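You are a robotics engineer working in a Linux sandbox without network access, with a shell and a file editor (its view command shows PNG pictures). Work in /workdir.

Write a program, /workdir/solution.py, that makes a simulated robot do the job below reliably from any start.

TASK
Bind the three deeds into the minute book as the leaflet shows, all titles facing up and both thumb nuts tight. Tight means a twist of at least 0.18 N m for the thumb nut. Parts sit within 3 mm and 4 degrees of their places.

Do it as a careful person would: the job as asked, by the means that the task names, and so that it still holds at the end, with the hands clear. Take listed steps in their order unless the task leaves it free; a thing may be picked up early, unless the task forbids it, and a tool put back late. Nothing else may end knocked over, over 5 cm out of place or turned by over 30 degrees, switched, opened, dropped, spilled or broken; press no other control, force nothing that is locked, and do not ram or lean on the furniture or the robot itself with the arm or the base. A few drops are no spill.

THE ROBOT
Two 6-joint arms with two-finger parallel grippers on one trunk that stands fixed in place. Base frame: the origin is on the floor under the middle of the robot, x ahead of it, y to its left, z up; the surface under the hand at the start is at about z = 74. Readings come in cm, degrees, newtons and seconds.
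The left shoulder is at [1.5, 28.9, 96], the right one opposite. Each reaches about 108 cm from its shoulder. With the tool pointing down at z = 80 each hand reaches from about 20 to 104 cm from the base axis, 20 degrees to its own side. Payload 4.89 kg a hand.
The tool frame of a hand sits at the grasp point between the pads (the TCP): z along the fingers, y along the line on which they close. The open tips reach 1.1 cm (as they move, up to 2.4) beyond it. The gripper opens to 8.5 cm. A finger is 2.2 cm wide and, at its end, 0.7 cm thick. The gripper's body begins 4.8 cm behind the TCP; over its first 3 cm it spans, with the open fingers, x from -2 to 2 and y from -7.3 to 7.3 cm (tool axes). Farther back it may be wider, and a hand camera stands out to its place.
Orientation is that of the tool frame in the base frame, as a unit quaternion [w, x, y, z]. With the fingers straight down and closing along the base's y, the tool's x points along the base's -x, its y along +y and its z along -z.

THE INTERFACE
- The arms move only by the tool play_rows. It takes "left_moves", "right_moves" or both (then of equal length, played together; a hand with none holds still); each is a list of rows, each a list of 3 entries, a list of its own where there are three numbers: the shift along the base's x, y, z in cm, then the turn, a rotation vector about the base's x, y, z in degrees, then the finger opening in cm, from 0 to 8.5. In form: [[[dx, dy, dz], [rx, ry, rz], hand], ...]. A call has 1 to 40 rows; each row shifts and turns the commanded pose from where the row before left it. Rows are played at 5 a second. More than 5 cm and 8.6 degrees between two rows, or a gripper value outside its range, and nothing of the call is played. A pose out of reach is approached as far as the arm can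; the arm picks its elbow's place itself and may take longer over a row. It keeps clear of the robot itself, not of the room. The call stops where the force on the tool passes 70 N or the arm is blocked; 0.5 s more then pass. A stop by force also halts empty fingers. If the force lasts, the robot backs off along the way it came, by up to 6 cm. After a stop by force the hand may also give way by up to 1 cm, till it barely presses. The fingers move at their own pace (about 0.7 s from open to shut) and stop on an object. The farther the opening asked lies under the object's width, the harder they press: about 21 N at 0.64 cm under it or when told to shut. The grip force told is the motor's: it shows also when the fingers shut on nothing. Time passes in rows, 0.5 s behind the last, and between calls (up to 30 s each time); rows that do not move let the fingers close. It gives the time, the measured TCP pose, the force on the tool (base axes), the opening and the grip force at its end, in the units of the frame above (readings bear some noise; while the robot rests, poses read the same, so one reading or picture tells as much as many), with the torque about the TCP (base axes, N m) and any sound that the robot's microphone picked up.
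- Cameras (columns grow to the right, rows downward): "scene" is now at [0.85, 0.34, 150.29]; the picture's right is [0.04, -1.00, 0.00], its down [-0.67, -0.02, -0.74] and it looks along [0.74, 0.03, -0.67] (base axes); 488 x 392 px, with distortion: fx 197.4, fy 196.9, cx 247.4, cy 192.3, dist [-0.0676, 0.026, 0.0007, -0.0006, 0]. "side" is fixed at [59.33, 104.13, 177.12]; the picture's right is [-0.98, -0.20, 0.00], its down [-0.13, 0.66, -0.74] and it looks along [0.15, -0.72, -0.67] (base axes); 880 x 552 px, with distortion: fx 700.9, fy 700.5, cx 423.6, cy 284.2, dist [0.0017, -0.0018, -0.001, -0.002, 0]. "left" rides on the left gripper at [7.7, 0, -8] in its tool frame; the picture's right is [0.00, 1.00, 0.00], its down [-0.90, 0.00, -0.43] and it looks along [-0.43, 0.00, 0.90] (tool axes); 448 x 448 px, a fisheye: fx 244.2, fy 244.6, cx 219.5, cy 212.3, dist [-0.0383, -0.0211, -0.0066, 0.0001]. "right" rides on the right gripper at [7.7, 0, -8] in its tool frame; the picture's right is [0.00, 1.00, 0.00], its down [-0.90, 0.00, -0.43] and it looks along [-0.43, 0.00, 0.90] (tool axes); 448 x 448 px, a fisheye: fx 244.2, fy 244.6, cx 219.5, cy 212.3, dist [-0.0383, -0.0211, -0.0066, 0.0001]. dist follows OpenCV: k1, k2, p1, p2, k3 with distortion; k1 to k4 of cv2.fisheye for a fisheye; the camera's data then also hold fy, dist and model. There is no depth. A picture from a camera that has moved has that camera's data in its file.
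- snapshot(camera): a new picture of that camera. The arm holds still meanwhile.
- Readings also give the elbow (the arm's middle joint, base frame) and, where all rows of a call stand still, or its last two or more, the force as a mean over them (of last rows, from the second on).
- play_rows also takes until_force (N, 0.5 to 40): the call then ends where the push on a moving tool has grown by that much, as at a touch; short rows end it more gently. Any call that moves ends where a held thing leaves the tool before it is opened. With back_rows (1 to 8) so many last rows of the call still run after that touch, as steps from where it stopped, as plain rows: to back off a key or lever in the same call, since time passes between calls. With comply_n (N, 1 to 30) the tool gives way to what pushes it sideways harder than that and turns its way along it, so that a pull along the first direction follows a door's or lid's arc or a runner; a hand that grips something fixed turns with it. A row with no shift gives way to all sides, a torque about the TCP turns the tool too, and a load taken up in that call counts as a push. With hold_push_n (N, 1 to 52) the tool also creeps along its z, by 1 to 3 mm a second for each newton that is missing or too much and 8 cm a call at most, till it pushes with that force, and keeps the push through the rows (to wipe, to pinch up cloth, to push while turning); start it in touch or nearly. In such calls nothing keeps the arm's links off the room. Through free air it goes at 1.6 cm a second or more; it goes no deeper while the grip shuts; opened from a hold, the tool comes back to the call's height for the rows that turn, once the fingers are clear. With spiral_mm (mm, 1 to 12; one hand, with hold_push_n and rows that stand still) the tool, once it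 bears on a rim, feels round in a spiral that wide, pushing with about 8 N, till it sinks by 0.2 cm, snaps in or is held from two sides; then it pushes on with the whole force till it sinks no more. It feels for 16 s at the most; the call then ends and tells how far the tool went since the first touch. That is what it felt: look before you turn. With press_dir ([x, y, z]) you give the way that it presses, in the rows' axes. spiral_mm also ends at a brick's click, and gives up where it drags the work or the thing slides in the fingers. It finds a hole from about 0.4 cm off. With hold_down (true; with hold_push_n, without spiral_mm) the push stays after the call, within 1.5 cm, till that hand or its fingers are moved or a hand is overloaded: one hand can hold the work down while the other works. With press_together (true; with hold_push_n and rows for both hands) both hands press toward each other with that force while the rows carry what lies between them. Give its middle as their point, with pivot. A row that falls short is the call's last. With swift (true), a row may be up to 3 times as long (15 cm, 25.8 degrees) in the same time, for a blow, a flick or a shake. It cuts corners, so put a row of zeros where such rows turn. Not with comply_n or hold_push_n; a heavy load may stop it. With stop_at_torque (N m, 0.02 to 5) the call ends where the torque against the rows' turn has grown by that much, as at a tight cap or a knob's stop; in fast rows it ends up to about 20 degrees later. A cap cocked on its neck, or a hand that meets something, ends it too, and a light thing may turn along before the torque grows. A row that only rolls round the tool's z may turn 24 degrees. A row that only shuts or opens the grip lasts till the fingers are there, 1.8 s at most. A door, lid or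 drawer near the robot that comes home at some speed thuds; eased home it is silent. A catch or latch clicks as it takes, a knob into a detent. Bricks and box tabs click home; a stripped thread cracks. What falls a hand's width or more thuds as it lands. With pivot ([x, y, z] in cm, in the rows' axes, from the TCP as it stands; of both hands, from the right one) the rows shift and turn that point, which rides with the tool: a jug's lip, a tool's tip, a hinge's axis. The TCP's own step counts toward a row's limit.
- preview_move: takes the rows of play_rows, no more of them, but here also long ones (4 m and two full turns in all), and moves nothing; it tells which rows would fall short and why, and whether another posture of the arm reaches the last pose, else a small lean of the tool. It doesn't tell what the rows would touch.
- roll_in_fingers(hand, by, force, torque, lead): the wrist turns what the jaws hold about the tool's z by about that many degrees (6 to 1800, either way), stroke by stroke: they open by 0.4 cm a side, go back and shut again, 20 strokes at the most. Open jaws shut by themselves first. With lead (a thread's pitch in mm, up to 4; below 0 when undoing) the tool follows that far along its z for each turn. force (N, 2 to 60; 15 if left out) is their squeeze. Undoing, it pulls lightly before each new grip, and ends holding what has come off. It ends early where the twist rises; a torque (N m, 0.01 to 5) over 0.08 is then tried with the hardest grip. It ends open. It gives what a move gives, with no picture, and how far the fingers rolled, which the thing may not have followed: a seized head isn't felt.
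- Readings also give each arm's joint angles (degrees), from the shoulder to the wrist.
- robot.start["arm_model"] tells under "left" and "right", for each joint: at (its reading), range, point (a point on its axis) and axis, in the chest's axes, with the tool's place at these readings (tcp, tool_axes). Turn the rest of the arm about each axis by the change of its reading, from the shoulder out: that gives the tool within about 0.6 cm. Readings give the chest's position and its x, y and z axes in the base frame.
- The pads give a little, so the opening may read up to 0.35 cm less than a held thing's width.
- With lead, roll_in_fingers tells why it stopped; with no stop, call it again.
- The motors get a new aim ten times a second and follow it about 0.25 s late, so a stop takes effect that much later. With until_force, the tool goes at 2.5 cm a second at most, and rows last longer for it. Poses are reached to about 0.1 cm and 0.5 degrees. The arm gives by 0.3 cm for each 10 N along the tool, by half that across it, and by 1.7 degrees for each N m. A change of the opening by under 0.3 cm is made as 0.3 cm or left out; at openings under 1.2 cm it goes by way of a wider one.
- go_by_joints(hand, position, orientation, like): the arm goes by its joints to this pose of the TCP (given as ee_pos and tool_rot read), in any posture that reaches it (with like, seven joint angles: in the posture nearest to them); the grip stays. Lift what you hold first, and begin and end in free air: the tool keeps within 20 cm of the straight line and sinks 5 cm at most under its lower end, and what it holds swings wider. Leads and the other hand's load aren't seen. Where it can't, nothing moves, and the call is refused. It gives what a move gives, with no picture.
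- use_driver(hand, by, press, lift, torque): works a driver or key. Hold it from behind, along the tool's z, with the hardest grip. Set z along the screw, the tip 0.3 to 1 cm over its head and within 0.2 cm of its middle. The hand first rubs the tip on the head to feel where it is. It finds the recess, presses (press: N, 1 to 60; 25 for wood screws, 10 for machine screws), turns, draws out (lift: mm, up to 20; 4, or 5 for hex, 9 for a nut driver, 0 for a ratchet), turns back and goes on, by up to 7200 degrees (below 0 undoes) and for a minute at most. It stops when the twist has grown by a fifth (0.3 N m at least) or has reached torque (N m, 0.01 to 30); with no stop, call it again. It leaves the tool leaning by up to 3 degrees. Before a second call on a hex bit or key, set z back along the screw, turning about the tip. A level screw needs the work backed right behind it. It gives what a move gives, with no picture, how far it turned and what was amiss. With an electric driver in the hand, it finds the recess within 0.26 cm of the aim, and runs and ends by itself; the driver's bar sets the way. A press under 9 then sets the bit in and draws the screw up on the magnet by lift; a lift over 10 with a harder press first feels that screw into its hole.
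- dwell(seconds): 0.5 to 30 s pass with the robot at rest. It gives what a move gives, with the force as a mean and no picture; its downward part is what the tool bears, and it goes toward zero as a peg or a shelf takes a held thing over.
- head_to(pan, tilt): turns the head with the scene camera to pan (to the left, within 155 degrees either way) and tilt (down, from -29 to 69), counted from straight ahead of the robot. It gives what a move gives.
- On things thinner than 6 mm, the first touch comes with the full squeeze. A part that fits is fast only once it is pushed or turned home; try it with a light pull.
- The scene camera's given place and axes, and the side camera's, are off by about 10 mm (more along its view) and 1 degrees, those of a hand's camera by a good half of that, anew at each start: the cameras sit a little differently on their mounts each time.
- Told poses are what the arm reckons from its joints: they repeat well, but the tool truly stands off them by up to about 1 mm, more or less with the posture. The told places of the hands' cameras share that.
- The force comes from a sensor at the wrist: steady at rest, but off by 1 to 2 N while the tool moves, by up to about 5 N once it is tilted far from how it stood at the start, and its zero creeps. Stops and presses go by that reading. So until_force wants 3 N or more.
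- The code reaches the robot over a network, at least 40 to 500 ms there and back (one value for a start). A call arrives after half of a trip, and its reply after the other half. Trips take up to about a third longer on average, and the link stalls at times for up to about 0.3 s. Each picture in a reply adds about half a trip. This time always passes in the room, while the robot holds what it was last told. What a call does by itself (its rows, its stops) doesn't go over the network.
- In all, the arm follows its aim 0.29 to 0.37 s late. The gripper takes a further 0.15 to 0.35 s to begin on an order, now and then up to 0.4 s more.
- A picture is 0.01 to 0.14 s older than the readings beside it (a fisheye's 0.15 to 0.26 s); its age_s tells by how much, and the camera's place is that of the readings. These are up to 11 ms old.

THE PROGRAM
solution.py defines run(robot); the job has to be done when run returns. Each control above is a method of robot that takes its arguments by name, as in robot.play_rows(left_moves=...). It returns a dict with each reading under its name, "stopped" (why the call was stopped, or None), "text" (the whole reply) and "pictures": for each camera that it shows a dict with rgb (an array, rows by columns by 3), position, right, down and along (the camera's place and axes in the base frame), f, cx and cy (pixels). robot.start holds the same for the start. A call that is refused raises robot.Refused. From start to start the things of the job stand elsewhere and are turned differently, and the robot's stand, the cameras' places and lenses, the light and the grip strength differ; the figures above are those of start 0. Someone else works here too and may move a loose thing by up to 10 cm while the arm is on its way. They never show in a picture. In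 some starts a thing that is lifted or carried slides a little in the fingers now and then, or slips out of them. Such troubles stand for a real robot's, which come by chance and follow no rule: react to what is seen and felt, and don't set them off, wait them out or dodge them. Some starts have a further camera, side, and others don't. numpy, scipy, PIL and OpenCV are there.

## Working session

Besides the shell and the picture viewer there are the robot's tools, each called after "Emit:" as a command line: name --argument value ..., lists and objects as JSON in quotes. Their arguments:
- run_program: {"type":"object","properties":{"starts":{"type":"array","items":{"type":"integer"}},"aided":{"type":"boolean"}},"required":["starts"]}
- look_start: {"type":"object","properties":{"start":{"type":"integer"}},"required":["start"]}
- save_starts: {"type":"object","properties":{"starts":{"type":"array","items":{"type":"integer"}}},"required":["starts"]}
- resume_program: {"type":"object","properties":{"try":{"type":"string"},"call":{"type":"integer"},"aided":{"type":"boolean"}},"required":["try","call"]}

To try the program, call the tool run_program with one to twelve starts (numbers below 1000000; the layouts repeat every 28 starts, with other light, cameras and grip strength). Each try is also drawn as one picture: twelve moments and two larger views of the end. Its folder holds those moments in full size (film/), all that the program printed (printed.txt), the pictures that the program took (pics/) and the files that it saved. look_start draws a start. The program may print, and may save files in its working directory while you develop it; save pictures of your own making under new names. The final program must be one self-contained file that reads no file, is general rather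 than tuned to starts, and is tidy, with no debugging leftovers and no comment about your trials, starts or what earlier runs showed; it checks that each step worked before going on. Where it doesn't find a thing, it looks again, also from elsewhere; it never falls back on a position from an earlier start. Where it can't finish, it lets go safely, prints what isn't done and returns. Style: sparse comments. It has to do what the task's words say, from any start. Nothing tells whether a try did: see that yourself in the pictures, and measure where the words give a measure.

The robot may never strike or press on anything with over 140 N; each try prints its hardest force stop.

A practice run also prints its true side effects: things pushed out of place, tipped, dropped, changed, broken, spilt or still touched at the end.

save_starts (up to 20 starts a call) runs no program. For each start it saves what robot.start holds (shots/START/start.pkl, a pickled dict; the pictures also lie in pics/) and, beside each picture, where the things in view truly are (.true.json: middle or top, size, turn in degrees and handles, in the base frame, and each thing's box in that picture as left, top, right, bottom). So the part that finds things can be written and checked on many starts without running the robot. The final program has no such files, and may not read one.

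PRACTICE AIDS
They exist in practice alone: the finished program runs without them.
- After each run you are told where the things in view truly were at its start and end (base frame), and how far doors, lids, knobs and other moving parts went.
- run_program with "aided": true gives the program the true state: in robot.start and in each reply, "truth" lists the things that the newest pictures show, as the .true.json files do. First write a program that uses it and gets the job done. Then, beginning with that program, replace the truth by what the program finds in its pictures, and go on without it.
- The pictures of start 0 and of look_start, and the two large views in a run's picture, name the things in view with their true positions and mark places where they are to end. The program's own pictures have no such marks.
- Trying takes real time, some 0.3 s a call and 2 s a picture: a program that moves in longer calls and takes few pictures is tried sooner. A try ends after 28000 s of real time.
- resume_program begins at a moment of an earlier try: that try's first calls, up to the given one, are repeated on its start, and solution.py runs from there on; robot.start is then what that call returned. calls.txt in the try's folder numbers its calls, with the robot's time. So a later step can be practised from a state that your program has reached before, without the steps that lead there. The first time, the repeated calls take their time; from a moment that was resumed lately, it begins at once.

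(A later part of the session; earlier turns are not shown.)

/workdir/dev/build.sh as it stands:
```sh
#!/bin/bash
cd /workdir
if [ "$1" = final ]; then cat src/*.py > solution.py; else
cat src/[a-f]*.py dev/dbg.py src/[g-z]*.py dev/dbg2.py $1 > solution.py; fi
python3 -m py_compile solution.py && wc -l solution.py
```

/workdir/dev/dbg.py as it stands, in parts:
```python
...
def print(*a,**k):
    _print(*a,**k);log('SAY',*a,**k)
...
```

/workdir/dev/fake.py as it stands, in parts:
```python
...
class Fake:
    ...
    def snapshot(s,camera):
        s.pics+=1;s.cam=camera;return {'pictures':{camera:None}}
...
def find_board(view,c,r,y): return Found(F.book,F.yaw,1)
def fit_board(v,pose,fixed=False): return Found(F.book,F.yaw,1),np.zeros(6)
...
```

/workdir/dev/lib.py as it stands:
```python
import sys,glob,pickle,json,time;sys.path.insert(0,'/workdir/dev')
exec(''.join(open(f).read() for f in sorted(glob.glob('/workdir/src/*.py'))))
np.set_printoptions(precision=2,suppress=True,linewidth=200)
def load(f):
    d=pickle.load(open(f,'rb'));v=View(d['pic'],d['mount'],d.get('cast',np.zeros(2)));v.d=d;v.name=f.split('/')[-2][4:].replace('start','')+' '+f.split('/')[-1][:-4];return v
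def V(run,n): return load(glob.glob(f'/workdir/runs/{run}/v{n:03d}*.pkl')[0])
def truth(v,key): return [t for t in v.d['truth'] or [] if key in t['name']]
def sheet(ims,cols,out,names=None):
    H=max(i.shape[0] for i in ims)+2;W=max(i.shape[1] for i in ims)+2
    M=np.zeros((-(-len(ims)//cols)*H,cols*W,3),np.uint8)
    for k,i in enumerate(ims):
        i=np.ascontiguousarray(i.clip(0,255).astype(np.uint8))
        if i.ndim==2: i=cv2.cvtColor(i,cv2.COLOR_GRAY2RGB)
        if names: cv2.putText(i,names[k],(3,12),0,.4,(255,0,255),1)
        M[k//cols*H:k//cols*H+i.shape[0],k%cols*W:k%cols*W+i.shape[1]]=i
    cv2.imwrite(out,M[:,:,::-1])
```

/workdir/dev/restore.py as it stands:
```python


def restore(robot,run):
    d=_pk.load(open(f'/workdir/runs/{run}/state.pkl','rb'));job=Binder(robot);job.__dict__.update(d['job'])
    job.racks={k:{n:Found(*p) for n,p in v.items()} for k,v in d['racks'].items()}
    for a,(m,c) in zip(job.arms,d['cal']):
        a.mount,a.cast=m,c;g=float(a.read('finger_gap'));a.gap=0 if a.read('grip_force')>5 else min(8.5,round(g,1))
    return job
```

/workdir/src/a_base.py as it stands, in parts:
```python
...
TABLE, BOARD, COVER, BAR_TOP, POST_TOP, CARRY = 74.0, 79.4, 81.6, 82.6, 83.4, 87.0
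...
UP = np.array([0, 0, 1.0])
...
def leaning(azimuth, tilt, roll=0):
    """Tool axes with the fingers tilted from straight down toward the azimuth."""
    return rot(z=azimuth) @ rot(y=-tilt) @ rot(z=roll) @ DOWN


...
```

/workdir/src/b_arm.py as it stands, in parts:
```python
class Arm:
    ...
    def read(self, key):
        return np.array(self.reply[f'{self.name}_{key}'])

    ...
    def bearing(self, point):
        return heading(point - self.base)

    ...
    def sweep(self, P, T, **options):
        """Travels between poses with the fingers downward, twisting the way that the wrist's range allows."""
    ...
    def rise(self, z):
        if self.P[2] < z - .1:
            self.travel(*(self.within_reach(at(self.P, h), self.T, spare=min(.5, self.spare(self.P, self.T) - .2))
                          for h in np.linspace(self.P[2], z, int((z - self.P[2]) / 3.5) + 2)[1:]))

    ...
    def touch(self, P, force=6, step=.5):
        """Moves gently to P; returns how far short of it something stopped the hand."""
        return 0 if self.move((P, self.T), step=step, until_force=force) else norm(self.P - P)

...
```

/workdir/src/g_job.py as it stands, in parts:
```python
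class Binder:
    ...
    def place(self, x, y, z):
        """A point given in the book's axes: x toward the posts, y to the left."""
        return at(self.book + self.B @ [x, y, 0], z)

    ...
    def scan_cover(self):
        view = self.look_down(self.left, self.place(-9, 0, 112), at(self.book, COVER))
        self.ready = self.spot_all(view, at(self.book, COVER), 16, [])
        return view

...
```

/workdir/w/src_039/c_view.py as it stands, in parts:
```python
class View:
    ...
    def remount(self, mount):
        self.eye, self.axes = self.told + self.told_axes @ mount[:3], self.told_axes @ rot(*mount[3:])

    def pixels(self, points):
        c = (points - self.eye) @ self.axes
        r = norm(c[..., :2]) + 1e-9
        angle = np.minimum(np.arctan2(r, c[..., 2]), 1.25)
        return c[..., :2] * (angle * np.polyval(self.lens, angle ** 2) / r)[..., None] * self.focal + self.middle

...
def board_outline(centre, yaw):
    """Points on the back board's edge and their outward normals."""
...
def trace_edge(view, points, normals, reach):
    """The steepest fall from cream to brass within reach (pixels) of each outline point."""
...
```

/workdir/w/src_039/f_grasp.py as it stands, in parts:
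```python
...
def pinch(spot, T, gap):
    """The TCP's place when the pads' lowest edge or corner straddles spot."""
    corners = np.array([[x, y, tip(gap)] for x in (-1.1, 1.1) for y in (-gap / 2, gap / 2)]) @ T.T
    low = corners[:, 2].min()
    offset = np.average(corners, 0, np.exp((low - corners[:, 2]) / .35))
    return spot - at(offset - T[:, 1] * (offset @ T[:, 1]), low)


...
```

```bash
cd /workdir && sed -n 298,324p w/l.txt | cut -c1-250; sed -n 447,460p w/l.txt | cut -c1-200; python3 -c "
exec(open('dev/lib.py').read())
vs=[V('042_start354',n) for n in (44,45,50,51)]+[V('042_start356',n) for n in (1,2,3,4)]
sheet([v.rgb for v in vs],4,'w/a.png',[v.name for v in vs])
v=vs[0];print(v.d['P'],v.d['T'])
"
```

```text
  t=500 l [92.19 26.03 89.44] dP [ 0.   -0.07 -0.06] dR [-0.3  0.1 -0.2] F [1.1, -1.5, 0.4] M [0.26, 0.13, -0.09] g 2.0 24.2
  t=501 l [96.2  26.29 86.68] dP [ 0.01  0.03 -0.05] dR [-0.3  0.1 -0.2] F [1.0, -1.1, 0.2] M [0.22, 0.12, -0.07] g 2.0 23.7
STEP thread left left 1 0.2 t=501
LOOK v043 left | clamp bar [96.2, 25.6, 84.4] y-88.0 t1.0 z[83.7, 85.0]; thumb nut [87.1, 21.6, 82.4] y-153.0 t0.0 z[81.6, 83.2]; thumb nut [86.8, 28.4, 82.4] y159.0 t0.0 z[81.6, 83.2]; 
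FIND find_holes [[96.34 21.68 85.05]  [96.07 29.85 85.05]] 0.0s
  t=502 l [96.28 25.87 86.4 ] dP [ 0.05 -0.02 -0.03] dR [-0.2  0.1 -0. ] F [1.1, -1.0, 0.3] M [0.22, 0.14, -0.1] g 2.0 23.9
LOOK v044 left | clamp bar [96.3, 25.2, 84.1] y-87.0 t1.0 z[83.4, 84.7]; thumb nut [87.1, 21.6, 82.4] y-153.0 t0.0 z[81.6, 83.2]; thumb nut [86.8, 28.4, 82.4] y159.0 t0.0 z[81.6, 83.2]; 
FIND find_holes [[96.43 21.28 84.77]  [96.15 29.48 84.77]] 0.0s
  t=504 l [96.25 25.91 86.12] dP [0.02 0.02 0.49] dR [-0.4 -0.  -0.1] F [-1.7, -0.8, 9.4] M [0.1, 0.2, -0.13] g 2.0 24.0
  t=505 l [96.15 25.93 85.49] dP [-0.01  0.07 -0.14] dR [-0.2  0.2  0.1] F [1.3, 1.8, -0.9] M [0.34, 0.08, -0.03] g 2.0 23.5
  t=506 l [96.14 25.93 85.26] dP [-0.02  0.07  0.03] dR [-0.2  0.1 -0. ] F [0.8, 1.5, 3.0] M [0.31, 0.14, -0.13] g 2.0 24.0
  t=507 l [96.14 25.92 85.26] dP [-0.02  0.06  0.38] dR [-0.3  0.   0. ] F [-0.9, 1.4, 9.1] M [0.32, 0.22, -0.13] g 2.0 24.4
  t=508 l [96.13 25.92 85.26] dP [0.04 0.09 0.38] dR [-0.2 -0.2  0.1] F [2.0, 1.4, 7.9] M [0.31, 0.13, -0.09] g 2.0 23.8
  t=509 l [96.15 25.92 85.25] dP [-0.04  0.17  0.37] dR [-0.3  0.   0. ] F [-1.4, 3.3, 9.0] M [0.3, 0.21, -0.1] g 2.0 23.6
  t=510 l [96.22 25.91 85.24] dP [-0.08  0.07  0.36] dR [-0.3  0.2 -0.1] F [-3.1, 1.2, 9.5] M [0.26, 0.24, -0.09] g 2.0 23.6
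  t=511 l [96.23 25.91 85.24] dP [-0.04 -0.06  0.36] dR [-0.3  0.2 -0.1] F [-4.1, -0.8, 9.6] M [0.27, 0.26, -0.11] g 2.0 24.2
  t=512 l [96.22 25.92 85.24] dP [ 0.07 -0.12  0.36] dR [-0.3 -0.1  0. ] F [0.6, -2.3, 9.0] M [0.2, 0.15, -0.08] g 2.0 24.0
  t=513 l [96.04 25.97 84.77] dP [ 0.02 -0.02 -0.11] dR [-0.3  0.   0. ] F [3.6, -1.0, -0.7] M [0.27, 0.05, 0.0] g 2.0 23.8
  t=514 l [96.06 25.94 84.41] dP [ 0.04 -0.05 -0.12] dR [-0.2  0.1  0. ] F [1.3, -1.1, 0.4] M [0.21, 0.14, -0.09] g 2.0 24.0
  t=516 l [96.07 25.95 84.42] dP [ 0.05 -0.04 -0.11] dR [-0.2  0.1  0. ] F [1.3, -1.2, 0.8] M [0.21, 0.15, -0.09] g 3.23 0.1
  t=517 l [96.05 25.95 89.39] dP [ 0.03 -0.04 -0.11] dR [-0.2  0.1  0. ] F [0.9, -1.2, 0.5] M [0.18, 0.1, -0.08] g 3.23 0.2
  t=524 l [95.64 25.48 89.11] dP [-0.09 -0.01 -0.09] dR [ 0.2  0.1 -0. ] F [0.2, -0.3, 0.7] M [0.04, 0.15, 0.03] g 0.0 17.9
  t=529 l [95.76 25.49 85.19] dP [0. 0. 0.] dR [0. 0. 0.] F [0.5, -0.6, 2.2] M [0.1, 0.22, 0.07] g 0.0 14.4 NOTOK q [  0  55   0  67 157  84  -8] stopped in row 19 (left hand): the force on the tool changed by as much as was asked; the commanded pose
  t=530 l [95.73 25.5  89.49] dP [-0.03  0.01 -0.01] dR [0. 0. 0.] F [0.0, -0.5, 0.9] M [0.09, 0.1, 0.02] g 0.0 17.9
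STEP screw -4 t=530
  t=533 l [ 86.76  25.04 105.11] dP [ 0.01  0.02 -0.11] dR [-0.3  0.1  0.2] F [-0.4, 0.2, 0.6] M [-0.01, -0.01, -0.01] g 8.48 0.0
LOOK v045 left | clamp bar [96.1, 25.3, 82.1] y-87.0 t0.0 z[81.6, 82.6]; thumb nut [86.4, 10.3, 82.4] y106.0 t180.0 z[81.6, 83.2]; thumb nut [86.8, 28.5, 82.4] y158.0 t0.0 z[81.6, 83.2]; 
LOOK v050 left | clamp bar [96.1, 25.3, 82.1] y-87.0 t0.0 z[81.6, 82.6]; thumb nut [86.3, 10.3, 82.4] y106.0 t180.0 z[81.6, 83.2]; thumb nut [96.3, 21.3, 83.4] y132.0 t0.0 z[82.6, 84.2]; 
FIND find_nut Found(point=([86.24, 10.15, 81.6 ]), yaw=0, score=np.float32(0.80928856), part=upturned nut) 0.1s
STEP tip_over upturned nut 78.15985445142132 t=709
STEP seize left thumb nut t=709
  t=712 l [86.61 11.62 89.49] dP [ 0.05 -0.06 -0.01] dR [-0.   0.1  0.3] F [0.5, -1.4, 0.6] M [0.22, 0.03, -0.06] g 3.56 0.1
  t=713 l [86.59 11.66 87.02] dP [ 0.03 -0.02  0.02] dR [-0.2  0.   0.2] F [0.6, -1.0, 0.6] M [0.16, 0.05, -0.05] g 3.56 0.1
  t=715 l [86.58 11.67 84.09] dP [ 0.02 -0.01 -0.07] dR [-0.2  0.1  0.4] F [0.6, -1.6, 0.9] M [0.27, 0.03, -0.09] g 3.56 0.0
  t=717 l [86.59 11.68 84.11] dP [ 0.03  0.   -0.05] dR [-0.2  0.1  0.4] F [0.6, -1.1, 1.1] M [0.2, 0.06, -0.08] g 2.48 23.7
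  t=721 l [85.88  8.48 85.48] dP [-0.01  0.    0.01] dR [-0.2 -0.1  0.1] F [-1.2, -0.3, -2.6] M [0.21, -0.11, -0.11] g 2.48 23.7
  t=723 l [85.88  8.46 84.3 ] dP [0. 0. 0.] dR [0. 0. 0.] F [-1.1, -0.5, -0.8] M [0.21, -0.12, -0.08] g 2.48 23.8 NOTOK q [ 24  74   0  20  84 129 106] stopped in row 6 (left hand): the force on the t
  t=725 l [85.88  8.46 84.31] dP [0.   0.   0.01] dR [0. 0. 0.] F [-1.7, -0.4, -1.6] M [0.2, -0.17, -0.12] g 3.49 0.0
  t=726 l [85.94  8.43 89.45] dP [ 0.06 -0.03 -0.05] dR [-0.1  0.1  0. ] F [-1.4, -0.2, -1.9] M [0.21, -0.15, -0.13] g 3.49 0.1
  t=729 l [ 86.79  25.04 105.22] dP [ 0.04  0.02 -0.  ] dR [ 0.3  0.  -0.1] F [-0.4, -0.1, -0.1] M [0.03, -0.04, 0.02] g 8.53 0.0
LOOK v051 left | clamp bar [96.2, 25.3, 82.1] y-87.0 t0.0 z[81.6, 82.6]; thumb nut [86.3, 9.9, 82.8] y-169.0 t80.0 z[81.0, 84.6]; thumb nut [96.3, 21.3, 83.4] y132.0 t0.0 z[82.6, 84.2]; 
[96.23 25.89 86.43] [[ 0.03 -1.    0.03]
 [-0.71 -0.05 -0.71]
 [ 0.71  0.   -0.71]]
```

View /workdir/w/a.png

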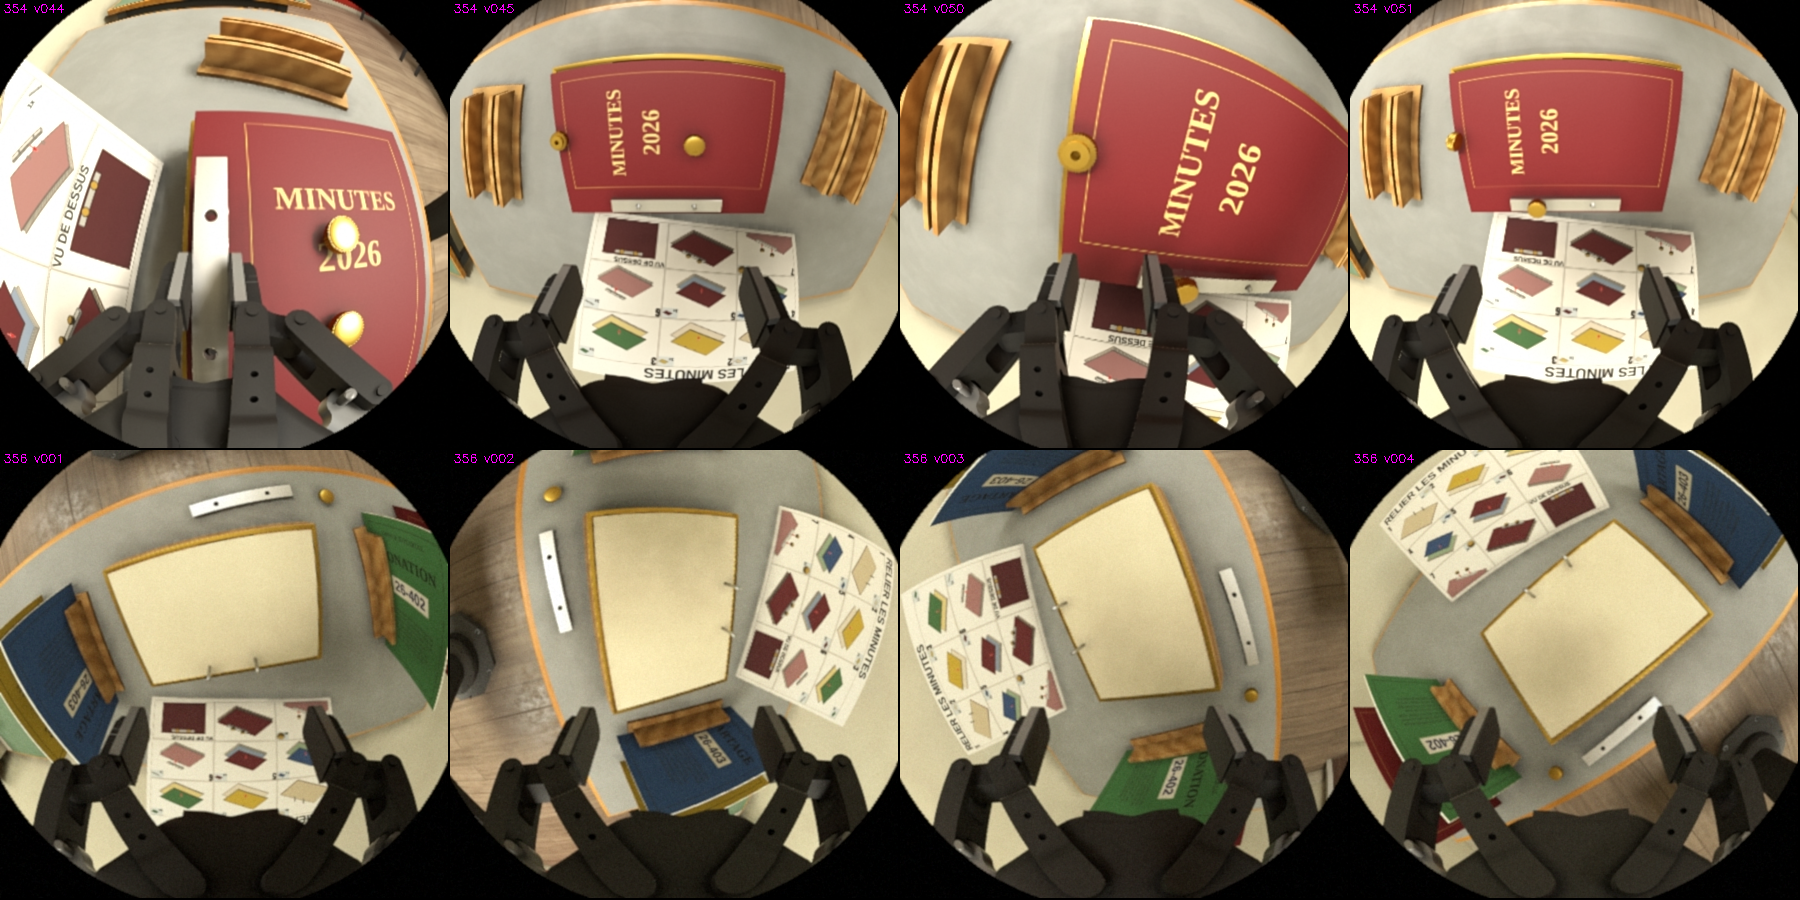

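```bash
cd /workdir && grep -E " 5[0-3][0-9]\.[0-9] s" runs/042_start354/calls.txt | xargs; for d in runs/042*; do n=$(grep -n "STEP screw -4" $d/log.txt | head -1 | cut -d: -f1); sed -n "$((n-4)),$((n-1))p" $d/log.txt | cut -c1-8 | xargs; done; cat > dev/e31.py <<'E'

def run(robot):
    for c in ('scene',):
        r=robot.snapshot(camera=c);print([(t['centre'],t['yaw'],t['tilt']) for t in r['truth'] if t['name']=='thumb nut'])
E
dev/build.sh dev/e31.py
```

```text
217 501.0 s play_rows 218 501.2 s snapshot 219 502.2 s play_rows 220 502.4 s snapshot 221 504.1 s play_rows 222 505.1 s play_rows 223 506.2 s play_rows 224 507.4 s play_rows 225 508.4 s play_rows 226 509.4 s play_rows 227 510.4 s play_rows 228 511.4 s play_rows 229 512.4 s play_rows 230 513.4 s play_rows 231 514.5 s play_rows 232 516.1 s play_rows 233 517.3 s play_rows 234 524.5 s play_rows 235 529.0 s play_rows 236 530.2 s play_rows 237 532.8 s play_rows 238 533.0 s snapshot 239 535.8 s play_rows 240 536.0 s snapshot 241 538.8 s play_rows 242 538.9 s snapshot
t=539 t=546 t=551 t=552
t=499 t=503 t=508 t=509
t=508 t=515 t=519 t=521
t=485 t=492 t=496 t=498
t=551 t=559 t=563 t=564
t=489 t=497 t=501 t=502
t=583 t=591 t=596 t=597
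t=531 t=538 t=543 t=544
t=517 t=524 t=529 t=530
t=497 t=504 t=509 t=510
t=479 t=484 t=488 t=489
t=629 t=637 t=642 t=643
1249 solution.py
```

```bash
cd /workdir && (cat dev/restore.py; cat <<'E'

def run(robot):
    job=restore(robot,'042_start354');arm=job.left
    def show(n):
        for c in ('scene','side','left'):
            try: r=robot.snapshot(camera=c)
            except robot.Refused: continue
            cv2.imwrite(f'{n}_{c}.png',r['pictures'][c]['rgb'][:,:,::-1]);print(n,c,[(t['centre'],t['yaw'],t['tilt']) for t in r['truth'] if t['name']=='thumb nut'])
    show('a');top=job.place(9.3,0,BAR_TOP)
    T = leaning(arm.bearing(top), 35);P = pinch(top, T, 0)
    arm.sweep(P + 4 * UP, T, gap=.1);show('b')
    arm.touch(P - .6 * UP, force=4, step=.25);show('c')
    arm.rise(CARRY+2.5);job.scan_cover();show('d')
E
) > dev/e31.py; dev/build.sh dev/e31.py
```

```text
1266 solution.py
```

Emit:
resume_program --try "042_start354" --call 233 --aided true

```text
start 354: the program ran to its end; ended at 537 s after 17 calls; force stops 0; side effects: none; picture: runs/043_start354/film.png
truly, at the start (base frame, cm): yellow punched deed middle [86.8, -14.4, 85.5], turned -11.0 degrees; green punched deed middle [83.0, 55.0, 85.5], turned 172.0 degrees; blue punched deed middle [88.6, -5.5, 85.5], turned -11.0 degrees; red book cover middle [84.3, 63.9, 86.0], turned 172.0 degrees; clamp bar middle [71.2, 12.8, 74.5], turned -112.0 degrees; thumb nut middle [93.2, 46.0, 74.8], turned -63.0 degrees; thumb nut middle [85.0, 3.6, 74.8], turned 84.0 degrees; back board middle [86.9, 25.0, 81.2], turned -87.0 degrees
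truly, at the end (base frame, cm): yellow punched deed middle [87.0, 24.9, 79.7], turned -87.0 degrees; green punched deed middle [87.0, 25.0, 80.3], turned -87.0 degrees; blue punched deed middle [87.0, 25.0, 80.9], turned -87.0 degrees; red book cover middle [87.0, 25.0, 81.4], turned -87.0 degrees; clamp bar middle [96.1, 25.3, 82.1], turned -87.0 degrees; thumb nut middle [86.4, 10.3, 82.4], turned 106.0 degrees; thumb nut middle [86.8, 28.5, 82.4], turned 158.0 degrees; back board middle [87.0, 24.9, 81.2], turned -87.0 degrees; leaflet middle [114.5, 31.8, 87.3], turned -96.0 degrees
a scene [([86.4, 10.3, 82.4], 106.0, 180), ([86.8, 28.5, 82.4], 158.0, 0)]
a side [([86.4, 10.3, 82.4], 106.0, 180), ([86.8, 28.5, 82.4], 158.0, 0)]
a left [([86.4, 10.3, 82.4], 106.0, 180), ([86.8, 28.5, 82.4], 158.0, 0)]
b scene [([86.4, 10.3, 82.4], 106.0, 180), ([86.8, 28.5, 82.4], 158.0, 0)]
b side [([86.4, 10.3, 82.4], 106.0, 180), ([86.8, 28.5, 82.4], 158.0, 0)]
b left [([86.4, 10.3, 82.4], 106.0, 180), ([86.8, 28.5, 82.4], 158.0, 0)]
c scene [([86.4, 10.3, 82.4], 106.0, 180), ([86.8, 28.5, 82.4], 158.0, 0)]
c side [([86.4, 10.3, 82.4], 106.0, 180), ([86.8, 28.5, 82.4], 158.0, 0)]
c left [([86.4, 10.3, 82.4], 106.0, 180), ([86.8, 28.5, 82.4], 158.0, 0)]
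d scene [([86.4, 10.3, 82.4], 106.0, 180), ([86.8, 28.5, 82.4], 158.0, 0)]
d side [([86.4, 10.3, 82.4], 106.0, 180), ([86.8, 28.5, 82.4], 158.0, 0)]
d left [([86.4, 10.3, 82.4], 106.0, 180), ([86.8, 28.5, 82.4], 158.0, 0)]
```

```bash
cd /workdir && grep -l "fit_board.*score=(0.19" runs/*/log.txt; grep -l "fit_board.*score=(0.77" runs/*/log.txt; cat > dev/t34.py <<'E'
exec(open('dev/lib.py').read())
ims=[]
for run,ns in (('042_start356',(1,2,3,4)),('042_start356',(6,7,8,9))):
    vs=[V(run,n) for n in ns];b=find_board(V(run,ns[0]-1),[84,18],30,range(-30,31,2))
    f,m=fit_board(vs,b);print(b,f,m)
    for v in vs:
        v.remount(m);p,n=board_outline(f.point,f.yaw);uv,out,good=trace_edge(v,p,n,3);e=((v.pixels(p)-uv)*out).sum(1)
        print(v.d['pic'].get('age_s'),[ (int(good[a:b].sum()),round(float(np.median(e[a:b][good[a:b]])),2),round(float(np.std(e[a:b][good[a:b]])),2)) for a,b in((0,30),(30,52),(52,82),(82,104))])
        im=cv2.resize(v.rgb,None,fx=2,fy=2,interpolation=cv2.INTER_CUBIC)
        for q in v.pixels(p): cv2.circle(im,tuple((q*2+.5).round().astype(int)),1,(255,0,0),-1)
        ims.append(im[40:560,180:680])
sheet(ims,4,'w/a.png')
E
python3 dev/t34.py; sed -n 1,32p runs/042_start356/log.txt | cut -c1-150
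```

```text
runs/033_start118/log.txt
runs/032_start124/log.txt
Found(point=array([82.5 , 24.25, 79.4 ]), yaw=0, score=np.float64(0.6132702817653546), part=None) Found(point=array([82.91, 23.94, 79.4 ]), yaw=np.float64(-1.6149890381777048), score=np.float64(0.3557692307692308), part=None) [-0.53 -0.09 -1.22 -0.39 -0.19  0.71]
0.221 [(29, -0.68, 0.14), (22, -0.56, 0.17), (30, -0.24, 0.11), (22, -0.1, 0.07)]
0.228 [(30, -0.2, 0.27), (22, -0.37, 0.14), (30, -1.69, 0.14), (22, -0.37, 0.12)]
0.208 [(30, -0.33, 0.1), (22, -0.74, 0.14), (30, -1.03, 0.09), (22, -0.44, 0.08)]
0.211 [(28, -1.14, 0.19), (22, -0.2, 0.09), (30, -0.27, 0.1), (22, -1.18, 0.1)]
Found(point=array([82.75, 24.25, 79.4 ]), yaw=0, score=np.float64(0.6150849495885296), part=None) Found(point=array([82.73, 23.94, 79.4 ]), yaw=np.float64(-1.794513108927024), score=np.float64(0.7548076923076923), part=None) [-0.35 -0.21 -1.52 -0.65 -0.47  0.74]
0.233 [(30, -2.48, 0.12), (22, -0.88, 0.16), (30, 0.56, 0.15), (22, -1.37, 0.23)]
0.223 [(30, -0.87, 0.24), (22, -0.94, 0.1), (30, -1.11, 0.21), (22, -0.8, 0.06)]
0.237 [(30, -0.7, 0.16), (22, -1.49, 0.12), (30, -1.32, 0.43), (22, -0.49, 0.29)]
0.22 [(28, -1.14, 0.14), (22, -0.88, 0.06), (30, -0.9, 0.12), (22, -1.52, 0.21)]
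STEP survey t=0
  t=2 r [ 54.94 -50.03 111.97] dP [-0.06 -0.03 -0.03] dR [0.2 0.  0. ] F [0.4, 0.2, -0.1] M [-0.05, 0.06, 0.0] g 8.52 0.0
  t=4 l [ 61.98  18.01 124.04] dP [-0.02  0.01  0.04] dR [-0.1  0.2 -0. ] F [0.3, 0.5, -0.6] M [-0.09, 0.02, -0.03] g 8.52 0.0
LOOK v000 left | yellow punched deed [84.1, -12.6, 85.5] y-6.0 t90.0 z[75.0, 96.0]; green punched deed [84.0, 55.0, 85.5] y-168.0 t90.0 z[75.0, 96.0];
  t=7 l [ 77.29  25.51 105.96] dP [ 0.01  0.05 -0.01] dR [ 0.1  0.1 -0.1] F [0.6, -0.2, 0.0] M [0.01, 0.06, 0.0] g 8.52 0.0
LOOK v001 left | yellow punched deed [84.1, -12.6, 85.5] y-6.0 t90.0 z[75.0, 96.0]; green punched deed [84.0, 55.0, 85.5] y-168.0 t90.0 z[75.0, 96.0];
  t=11 l [ 71.38  27.5  103.91] dP [-0.01 -0.   -0.  ] dR [0.2 0.  0.1] F [0.9, -0.1, 0.0] M [0.01, 0.1, 0.0] g 8.52 0.2
LOOK v002 left | yellow punched deed [84.1, -12.6, 85.5] y-6.0 t90.0 z[75.0, 96.0]; green punched deed [84.0, 55.0, 85.5] y-168.0 t90.0 z[75.0, 96.0];
  t=16 l [ 71.1   26.3  103.91] dP [ 0.01  0.08 -0.  ] dR [0.1 0.  0.1] F [0.3, 0.2, -0.1] M [-0.05, 0.03, -0.02] g 8.52 0.0
LOOK v003 left | yellow punched deed [84.1, -12.6, 85.5] y-6.0 t90.0 z[75.0, 96.0]; green punched deed [84.0, 55.0, 85.5] y-168.0 t90.0 z[75.0, 96.0];
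  t=19 l [ 70.23  27.49 103.  ] dP [0.02 0.01 0.  ] dR [0.  0.1 0.2] F [1.0, -0.5, 0.1] M [0.04, 0.11, 0.04] g 8.52 0.2
LOOK v004 left | yellow punched deed [84.1, -12.6, 85.5] y-6.0 t90.0 z[75.0, 96.0]; green punched deed [84.0, 55.0, 85.5] y-168.0 t90.0 z[75.0, 96.0];
FIND fit_board (Found(point=([82.91, 23.94, 79.4 ]), yaw=(-1.6149890381777048), score=(0.3557692307692308), part=None), ([-0.53, -0.09, -1.22, -0.39, 
SAY the back board was not seen well enough; trying again
  t=22 l [ 70.19  27.5  103.95] dP [-0.02  0.02 -0.05] dR [ 0.  -0.   0.2] F [1.0, 0.0, -0.3] M [-0.01, 0.07, -0.02] g 8.52 0.0
  t=26 l [ 55.01  50.02 111.95] dP [ 0.01  0.02 -0.05] dR [-0.1  0.   0. ] F [0.7, -0.6, 0.1] M [0.08, 0.09, 0.0] g 8.52 0.0
STEP survey t=26
  t=29 l [ 62.03  18.02 123.94] dP [ 0.03  0.02 -0.06] dR [ 0.2 -0.   0. ] F [0.5, 0.0, 0.1] M [-0.02, 0.07, -0.01] g 8.52 0.0
LOOK v005 left | yellow punched deed [84.1, -12.6, 85.5] y-6.0 t90.0 z[75.0, 96.0]; green punched deed [84.0, 55.0, 85.5] y-168.0 t90.0 z[75.0, 96.0];
  t=32 l [ 77.49  25.45 105.93] dP [-0.04 -0.01 -0.04] dR [-0.1  0.1  0.1] F [0.7, 0.5, -0.1] M [-0.09, 0.1, 0.0] g 8.52 0.0
LOOK v006 left | yellow punched deed [84.1, -12.6, 85.5] y-6.0 t90.0 z[75.0, 96.0]; green punched deed [84.0, 55.0, 85.5] y-168.0 t90.0 z[75.0, 96.0];
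  t=35 l [ 71.61  27.51 103.98] dP [-0.03  0.02  0.07] dR [ 0.2 -0.2  0.1] F [1.1, -0.2, 0.0] M [0.03, 0.13, 0.01] g 8.52 0.1
LOOK v007 left | yellow punched deed [84.1, -12.6, 85.5] y-6.0 t90.0 z[75.0, 96.0]; green punched deed [84.0, 55.0, 85.5] y-168.0 t90.0 z[75.0, 96.0];
  t=41 l [ 71.36  26.27 103.94] dP [0.02 0.05 0.03] dR [ 0.  -0.1  0.3] F [0.8, 0.1, 0.1] M [-0.02, 0.1, 0.0] g 8.52 0.1
LOOK v008 left | yellow punched deed [84.1, -12.6, 85.5] y-6.0 t90.0 z[75.0, 96.0]; green punched deed [84.0, 55.0, 85.5] y-168.0 t90.0 z[75.0, 96.0];
  t=44 l [ 70.4   27.5  103.02] dP [-0.05  0.03  0.02] dR [-0.  -0.2 -0. ] F [1.0, -0.1, 0.1] M [0.0, 0.1, 0.0] g 8.52 0.0
LOOK v009 left | yellow punched deed [84.1, -12.6, 85.5] y-6.0 t90.0 z[75.0, 96.0]; green punched deed [84.0, 55.0, 85.5] y-168.0 t90.0 z[75.0, 96.0];
FIND fit_board (Found(point=([82.73, 23.94, 79.4 ]), yaw=(-1.794513108927024), score=(0.7548076923076923), part=None), ([-0.35, -0.21, -1.52, -0.65, -
FIND find_cast [ 0.03 -0.14] 0.0s
  t=46 l [ 70.43  27.5  104.  ] dP [-0.02  0.03 -0.  ] dR [ 0.1 -0.1 -0.1] F [0.8, 0.5, -0.2] M [-0.07, 0.05, -0.06] g 8.52 0.0
  t=51 l [ 55.01  50.04 112.02] dP [0.01 0.04 0.02] dR [-0.1  0.   0.1] F [0.4, 0.1, -0.2] M [-0.01, 0.06, 0.0] g 8.52 0.1
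  t=55 r [ 72.56  15.24 105.93] dP [-0.03 -0.   -0.04] dR [-0.1 -0.1 -0.2] F [0.3, 0.5, 0.9] M [-0.08, 0.01, -0.01] g 8.52 0.0
```

```bash
cd /workdir && cat dev/build.sh && wc -l src/* && cat src/a_base.py src/b_arm.py
```

```text
#!/bin/bash
cd /workdir
if [ "$1" = final ]; then cat src/*.py > solution.py; else
cat src/[a-f]*.py dev/dbg.py src/[g-z]*.py dev/dbg2.py $1 > solution.py; fi
python3 -m py_compile solution.py && wc -l solution.py
   76 src/a_base.py
  177 src/b_arm.py
   91 src/c_view.py
   39 src/d_marks.py
  145 src/e_find.py
   59 src/f_grasp.py
  591 src/g_job.py
 1178 total
"""Binds the three deeds into the minute book. Lengths in cm, angles in degrees, base frame."""
from collections import namedtuple
from contextlib import suppress
from itertools import product

import cv2
import numpy as np
from scipy.ndimage import gaussian_filter1d, map_coordinates
from scipy.optimize import least_squares
from scipy.spatial.transform import Rotation

TABLE, BOARD, COVER, BAR_TOP, POST_TOP, CARRY = 74.0, 79.4, 81.6, 82.6, 83.4, 87.0
SAG, HOVER = .3, .35
LEAST_TWIST, MOST_TWIST = .19, .32
UP = np.array([0, 0, 1.0])
DOWN = np.diag([-1.0, 1, -1])
EYE = np.array([7.7, 0, -8])
EYE_AXES = np.array([[0, -.9026, -.4305], [1, 0, 0], [0, -.4305, .9026]])

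# top and holes are heights in the rack; rim leads from the colour's border to the middle of the top edge.
Plate = namedtuple('Plate', 'name length thick top holes rim hue spread depth')
PLATES = [Plate('yellow deed', 29.7, .6, 96, 76.2, .3, -80, 9, .25),
          Plate('green deed', 29.7, .6, 96, 76.2, .3, -134, 15, .14),
          Plate('blue deed', 29.7, .6, 96, 76.2, .3, 127, 25, .06),
          Plate('red cover', 30.7, .4, 97, 76.7, -.2, 0, 14, .22)]
# low is the fingertips' height over the ground; rolls and shifts are the liberties that a grip may take.
Part = namedtuple('Part', 'name length width height low rolls shifts')
BAR = Part('clamp bar', 16, 2, 1, .22, (0, 5, -5), (0,))
EDGEWISE = Part('upright bar', 16, 1, 2, 1.1, (0, 8, -8, 16, -16), (0, 1, 2))
NUT = Part('thumb nut', 2.5, 2.5, 1.6, .35, (0, 5, -5, 10, -10), (0, .7, 1.4, 1.9))
UPTURNED = NUT._replace(name='upturned nut')
TIPPED = NUT._replace(name='tipped nut', width=1.6, height=2.5)
Found = namedtuple('Found', 'point yaw score part', defaults=[None])
Grasp = namedtuple('Grasp', 'cost twist lean P T')
Plan = namedtuple('Plan', 'cost arm hold drag start end')


class Trouble(Exception):
    pass


def rot(x=0, y=0, z=0):
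    return Rotation.from_rotvec([x, y, z], degrees=True).as_matrix()


def turn_of(R):
    return Rotation.from_matrix(R).as_rotvec(degrees=True)


def heading(v):
    return np.degrees(np.arctan2(v[1], v[0]))


def toward(azimuth):
    return rot(z=azimuth)[:, 0]


def at(point, z):
    return np.array([point[0], point[1], z], float)


def leaning(azimuth, tilt, roll=0):
    """Tool axes with the fingers tilted from straight down toward the azimuth."""
    return rot(z=azimuth) @ rot(y=-tilt) @ rot(z=roll) @ DOWN


def norm(v):
    return np.linalg.norm(v, axis=-1)


def spiral(pitch, radius):
    """Level offsets, about a pitch apart, outward from zero."""
    radii = pitch * np.sqrt(np.arange(np.pi * (radius / pitch) ** 2) / np.pi)
    return [r * toward(360 * r / pitch) for r in radii]


class Arm:
    """An arm with its commanded pose (P, T), its finger opening and its camera."""

    def __init__(self, robot, name):
        self.robot, self.name = robot, name
        self.side = 1 if name == 'right' else -1
        self.base = np.array([6, -42 * self.side, 96])
        self.reply, self.gap, self.crossed = robot.start, 8.5, False
        self.mount, self.cast = np.zeros(6), np.zeros(2)
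        self.P, self.T = self.measured()

    def read(self, key):
        return np.array(self.reply[f'{self.name}_{key}'])

    def measured(self):
        return self.read('ee_pos'), Rotation.from_quat(np.roll(self.read('tool_rot'), -1)).as_matrix()

    def solve(self, P, T, flip=1):
        """Joint angles, reach to spare and height of the forearm's end; flip picks the wrist's posture."""
        mirror = np.array([1, self.side, 1])
        x, z = T[:, 0] * mirror, T[:, 2] * mirror
        wrist = (P - self.base) * mirror - 24.2 * z
        pan = np.arctan2(wrist[1], wrist[0]) - np.arcsin(min(1, 13.4 / norm(wrist[:2])))
        ahead, aside = np.array([np.cos(pan), np.sin(pan), 0]), np.array([-np.sin(pan), np.cos(pan), 0])
        pitch = np.arctan2(flip * z @ ahead, flip * z[2]) - np.pi / 2
        link = np.sin(pitch) * ahead + np.cos(pitch) * UP
        end = wrist - 10 * link
        span = np.hypot(end @ ahead, end[2])
        elbow = np.arccos(np.clip((span ** 2 - 42.5 ** 2 - 39.2 ** 2) / (2 * 42.5 * 39.2), -1, 1))
        lift = np.arctan2(end @ ahead, end[2]) - np.arctan2(39.2 * np.sin(elbow), 42.5 + 39.2 * np.cos(elbow))
        joints = [pan, lift, 0, elbow, (lift + elbow + np.pi / 2 - pitch + 1.3) % (2 * np.pi) - 1.3,
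                  flip * np.arccos(np.clip(z @ aside, -1, 1)), np.arctan2(np.cross(x, link) @ z, -link @ x)]
        return np.degrees(joints), 81.7 - span, end[2] + 96

    def spare(self, P, T, flip=1):
        return self.solve(P, T, flip)[1]

    def bearing(self, point):
        return heading(point - self.base)

    def within_reach(self, P, T, back=None, spare=1.5):
        back = toward(self.bearing(P)) if back is None else back
        for k in np.arange(0, 50, .5):
            if self.spare(P - k * back, T) > spare:
                return P - k * back, T
        raise Trouble(f'a pose is out of the {self.name} arm\'s reach')

    def vantage(self, target, eye, azimuth, back=None):
        """A pose with the camera at eye, or as near as reach allows, and the target clear of the fingers."""
        for k in range(50):
            place = eye - k * toward(self.bearing(eye) if back is None else back)
            ray = target - place
            T = leaning(azimuth, np.clip(heading([-ray[2], ray @ toward(azimuth)]) - 8, 0, 45))
            if self.spare(place - T @ EYE, T) > 1.5:
                break
        return place - T @ EYE, T

    def move(self, *way, gap=None, step=4.0, turn=7.5, **options):
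        """Goes straight through the poses; returns whether it got to the last one."""
        self.gap = self.gap if gap is None else gap
        (P, T), (P0, T0), rows = (self.P, self.T), (self.P, self.T), []
        for P1, T1 in way:
            spin = turn_of(T1 @ T0.T)
            n = max(1, int(np.ceil(max(norm(P1 - P0) / step, norm(spin) / turn) - 1e-6)))
            for k in np.arange(1, n + 1) / n:
                by = np.round(P0 + k * (P1 - P0) - P, 2)
                about = np.round(turn_of(rot(*k * spin) @ T0 @ T.T), 1)
                rows.append([by.tolist(), about.tolist(), self.gap])
                P, T = P + by, rot(*about) @ T
            P0, T0 = P1, T1
        for i in range(0, len(rows), 40):
            self.reply = self.robot.play_rows(**{f'{self.name}_moves': rows[i:i + 40]}, **options)
            if self.reply['stopped'] or 'out of reach' in self.reply['text']:
                self.P, self.T = self.measured()
                return False
        self.P, self.T = P, T
        return True

    def shift(self, by, **options):
        return self.move((self.P + by, self.T), **options)

    def travel(self, *way, **options):
        """A move through free air, which has to arrive."""
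        for _ in range(3):
            if self.move(*way, **options):
                P, T = self.measured()
                if norm(P - self.P) < .3 and norm(turn_of(T @ self.T.T)) < .9:
                    return
                self.P, self.T, way = P, T, way[-1:]
            else:
                break
        raise Trouble(f'the {self.name} arm did not get through ({self.reply["stopped"] or "out of reach"})')

    def sweep(self, P, T, **options):
        """Travels between poses with the fingers downward, twisting the way that the wrist's range allows."""
        def numbers(P, T):
            axis = np.cross(T[:, 2], UP)
            lean = axis / (norm(axis) + 1e-9) * heading([-T[2, 2], norm(axis)])
            twist, joints = heading(rot(*-lean) @ T[:, 1]) - 90, self.solve(P, T)[0]
            return np.r_[P, lean, twist + 360 * round((self.side * (joints[0] - joints[6]) - twist) / 360)]

        a, b = numbers(self.P, self.T), numbers(P, T)
        n = int(max(norm((b - a)[:3]) / 3.8, norm((b - a)[3:]) / 7.2)) + 1
        way = [self.within_reach(x[:3], rot(*x[3:6]) @ rot(z=x[6]) @ DOWN, spare=.5) for x in np.linspace(a, b, n + 1)[1:-1]]
        self.travel(*way, (P, T), **options)

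    def crossing(self):
        """The way by which the wrist flips over, from fingers down to fingers level."""
        way = []
        for roll in range(0, 113, 7):
            T = rot(x=self.side * roll) @ DOWN
            way.append((np.array([50, -28.6 * self.side, 102 + 44 * max(toward(roll)[0], .25)]) + 24.2 * T[:, 2], T))
        return way

    def rise(self, z):
        if self.P[2] < z - .1:
            self.travel(*(self.within_reach(at(self.P, h), self.T, spare=min(.5, self.spare(self.P, self.T) - .2))
                          for h in np.linspace(self.P[2], z, int((z - self.P[2]) / 3.5) + 2)[1:]))

    def park(self):
        home = np.array([55, -50 * self.side, 112.])
        if norm(self.P - home) < 1:
            return
        self.rise(104)
        if self.crossed:
            self.travel(*self.crossing()[max(0, int((90 - self.read('joint angles')[5]) / 7))::-1])
            self.crossed = False
        self.sweep(home, DOWN)

    def swivel(self, axis, azimuth, step=7, **options):
        """Turns the hand about the upright line through axis until it leans toward the azimuth."""
        angle = azimuth - heading(self.T[:, 2])
        turns = [rot(z=a) for a in np.linspace(0, angle, int(abs(angle) / step) + 2)[1:]]
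        return self.move(*((axis + R @ (self.P - axis), R @ self.T) for R in turns), **options)

    def touch(self, P, force=6, step=.5):
        """Moves gently to P; returns how far short of it something stopped the hand."""
        return 0 if self.move((P, self.T), step=step, until_force=force) else norm(self.P - P)

    def give(self):
        return self.measured()[0] - self.P

    def feel_down(self, drops, blocked):
        """Lowers a part over the posts, feeling round for them wherever it is blocked."""
        for drop in drops:
            centre = self.P - drop * UP
            for offset in spiral(.14, .5):
                if not self.move((centre + offset, self.T), step=.25):
                    return False
                if not blocked():
                    break
            else:
                return False
        return True

    def settle(self, within=.07):
        """Trims the hand, free of load, onto its commanded pose."""
        goal = self.P, self.T
        for _ in range(4):
            P, T = self.measured()
            askew = norm(turn_of(T @ goal[1].T)) > .45
            if norm(P - goal[0]) < within and not askew:
                break
            self.P, self.T = P, T if askew else goal[1]
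            self.move(goal)

    def grip(self, gap):
        self.move((self.P, self.T), (self.P, self.T), gap=gap)
        return float(self.read('finger_gap'))

    def calibrate(self, mount, cast):
        self.mount, self.cast = mount, self.cast + cast

    def look(self):
        return View(self.robot.snapshot(camera=self.name)['pictures'][self.name], self.mount, self.cast)
```

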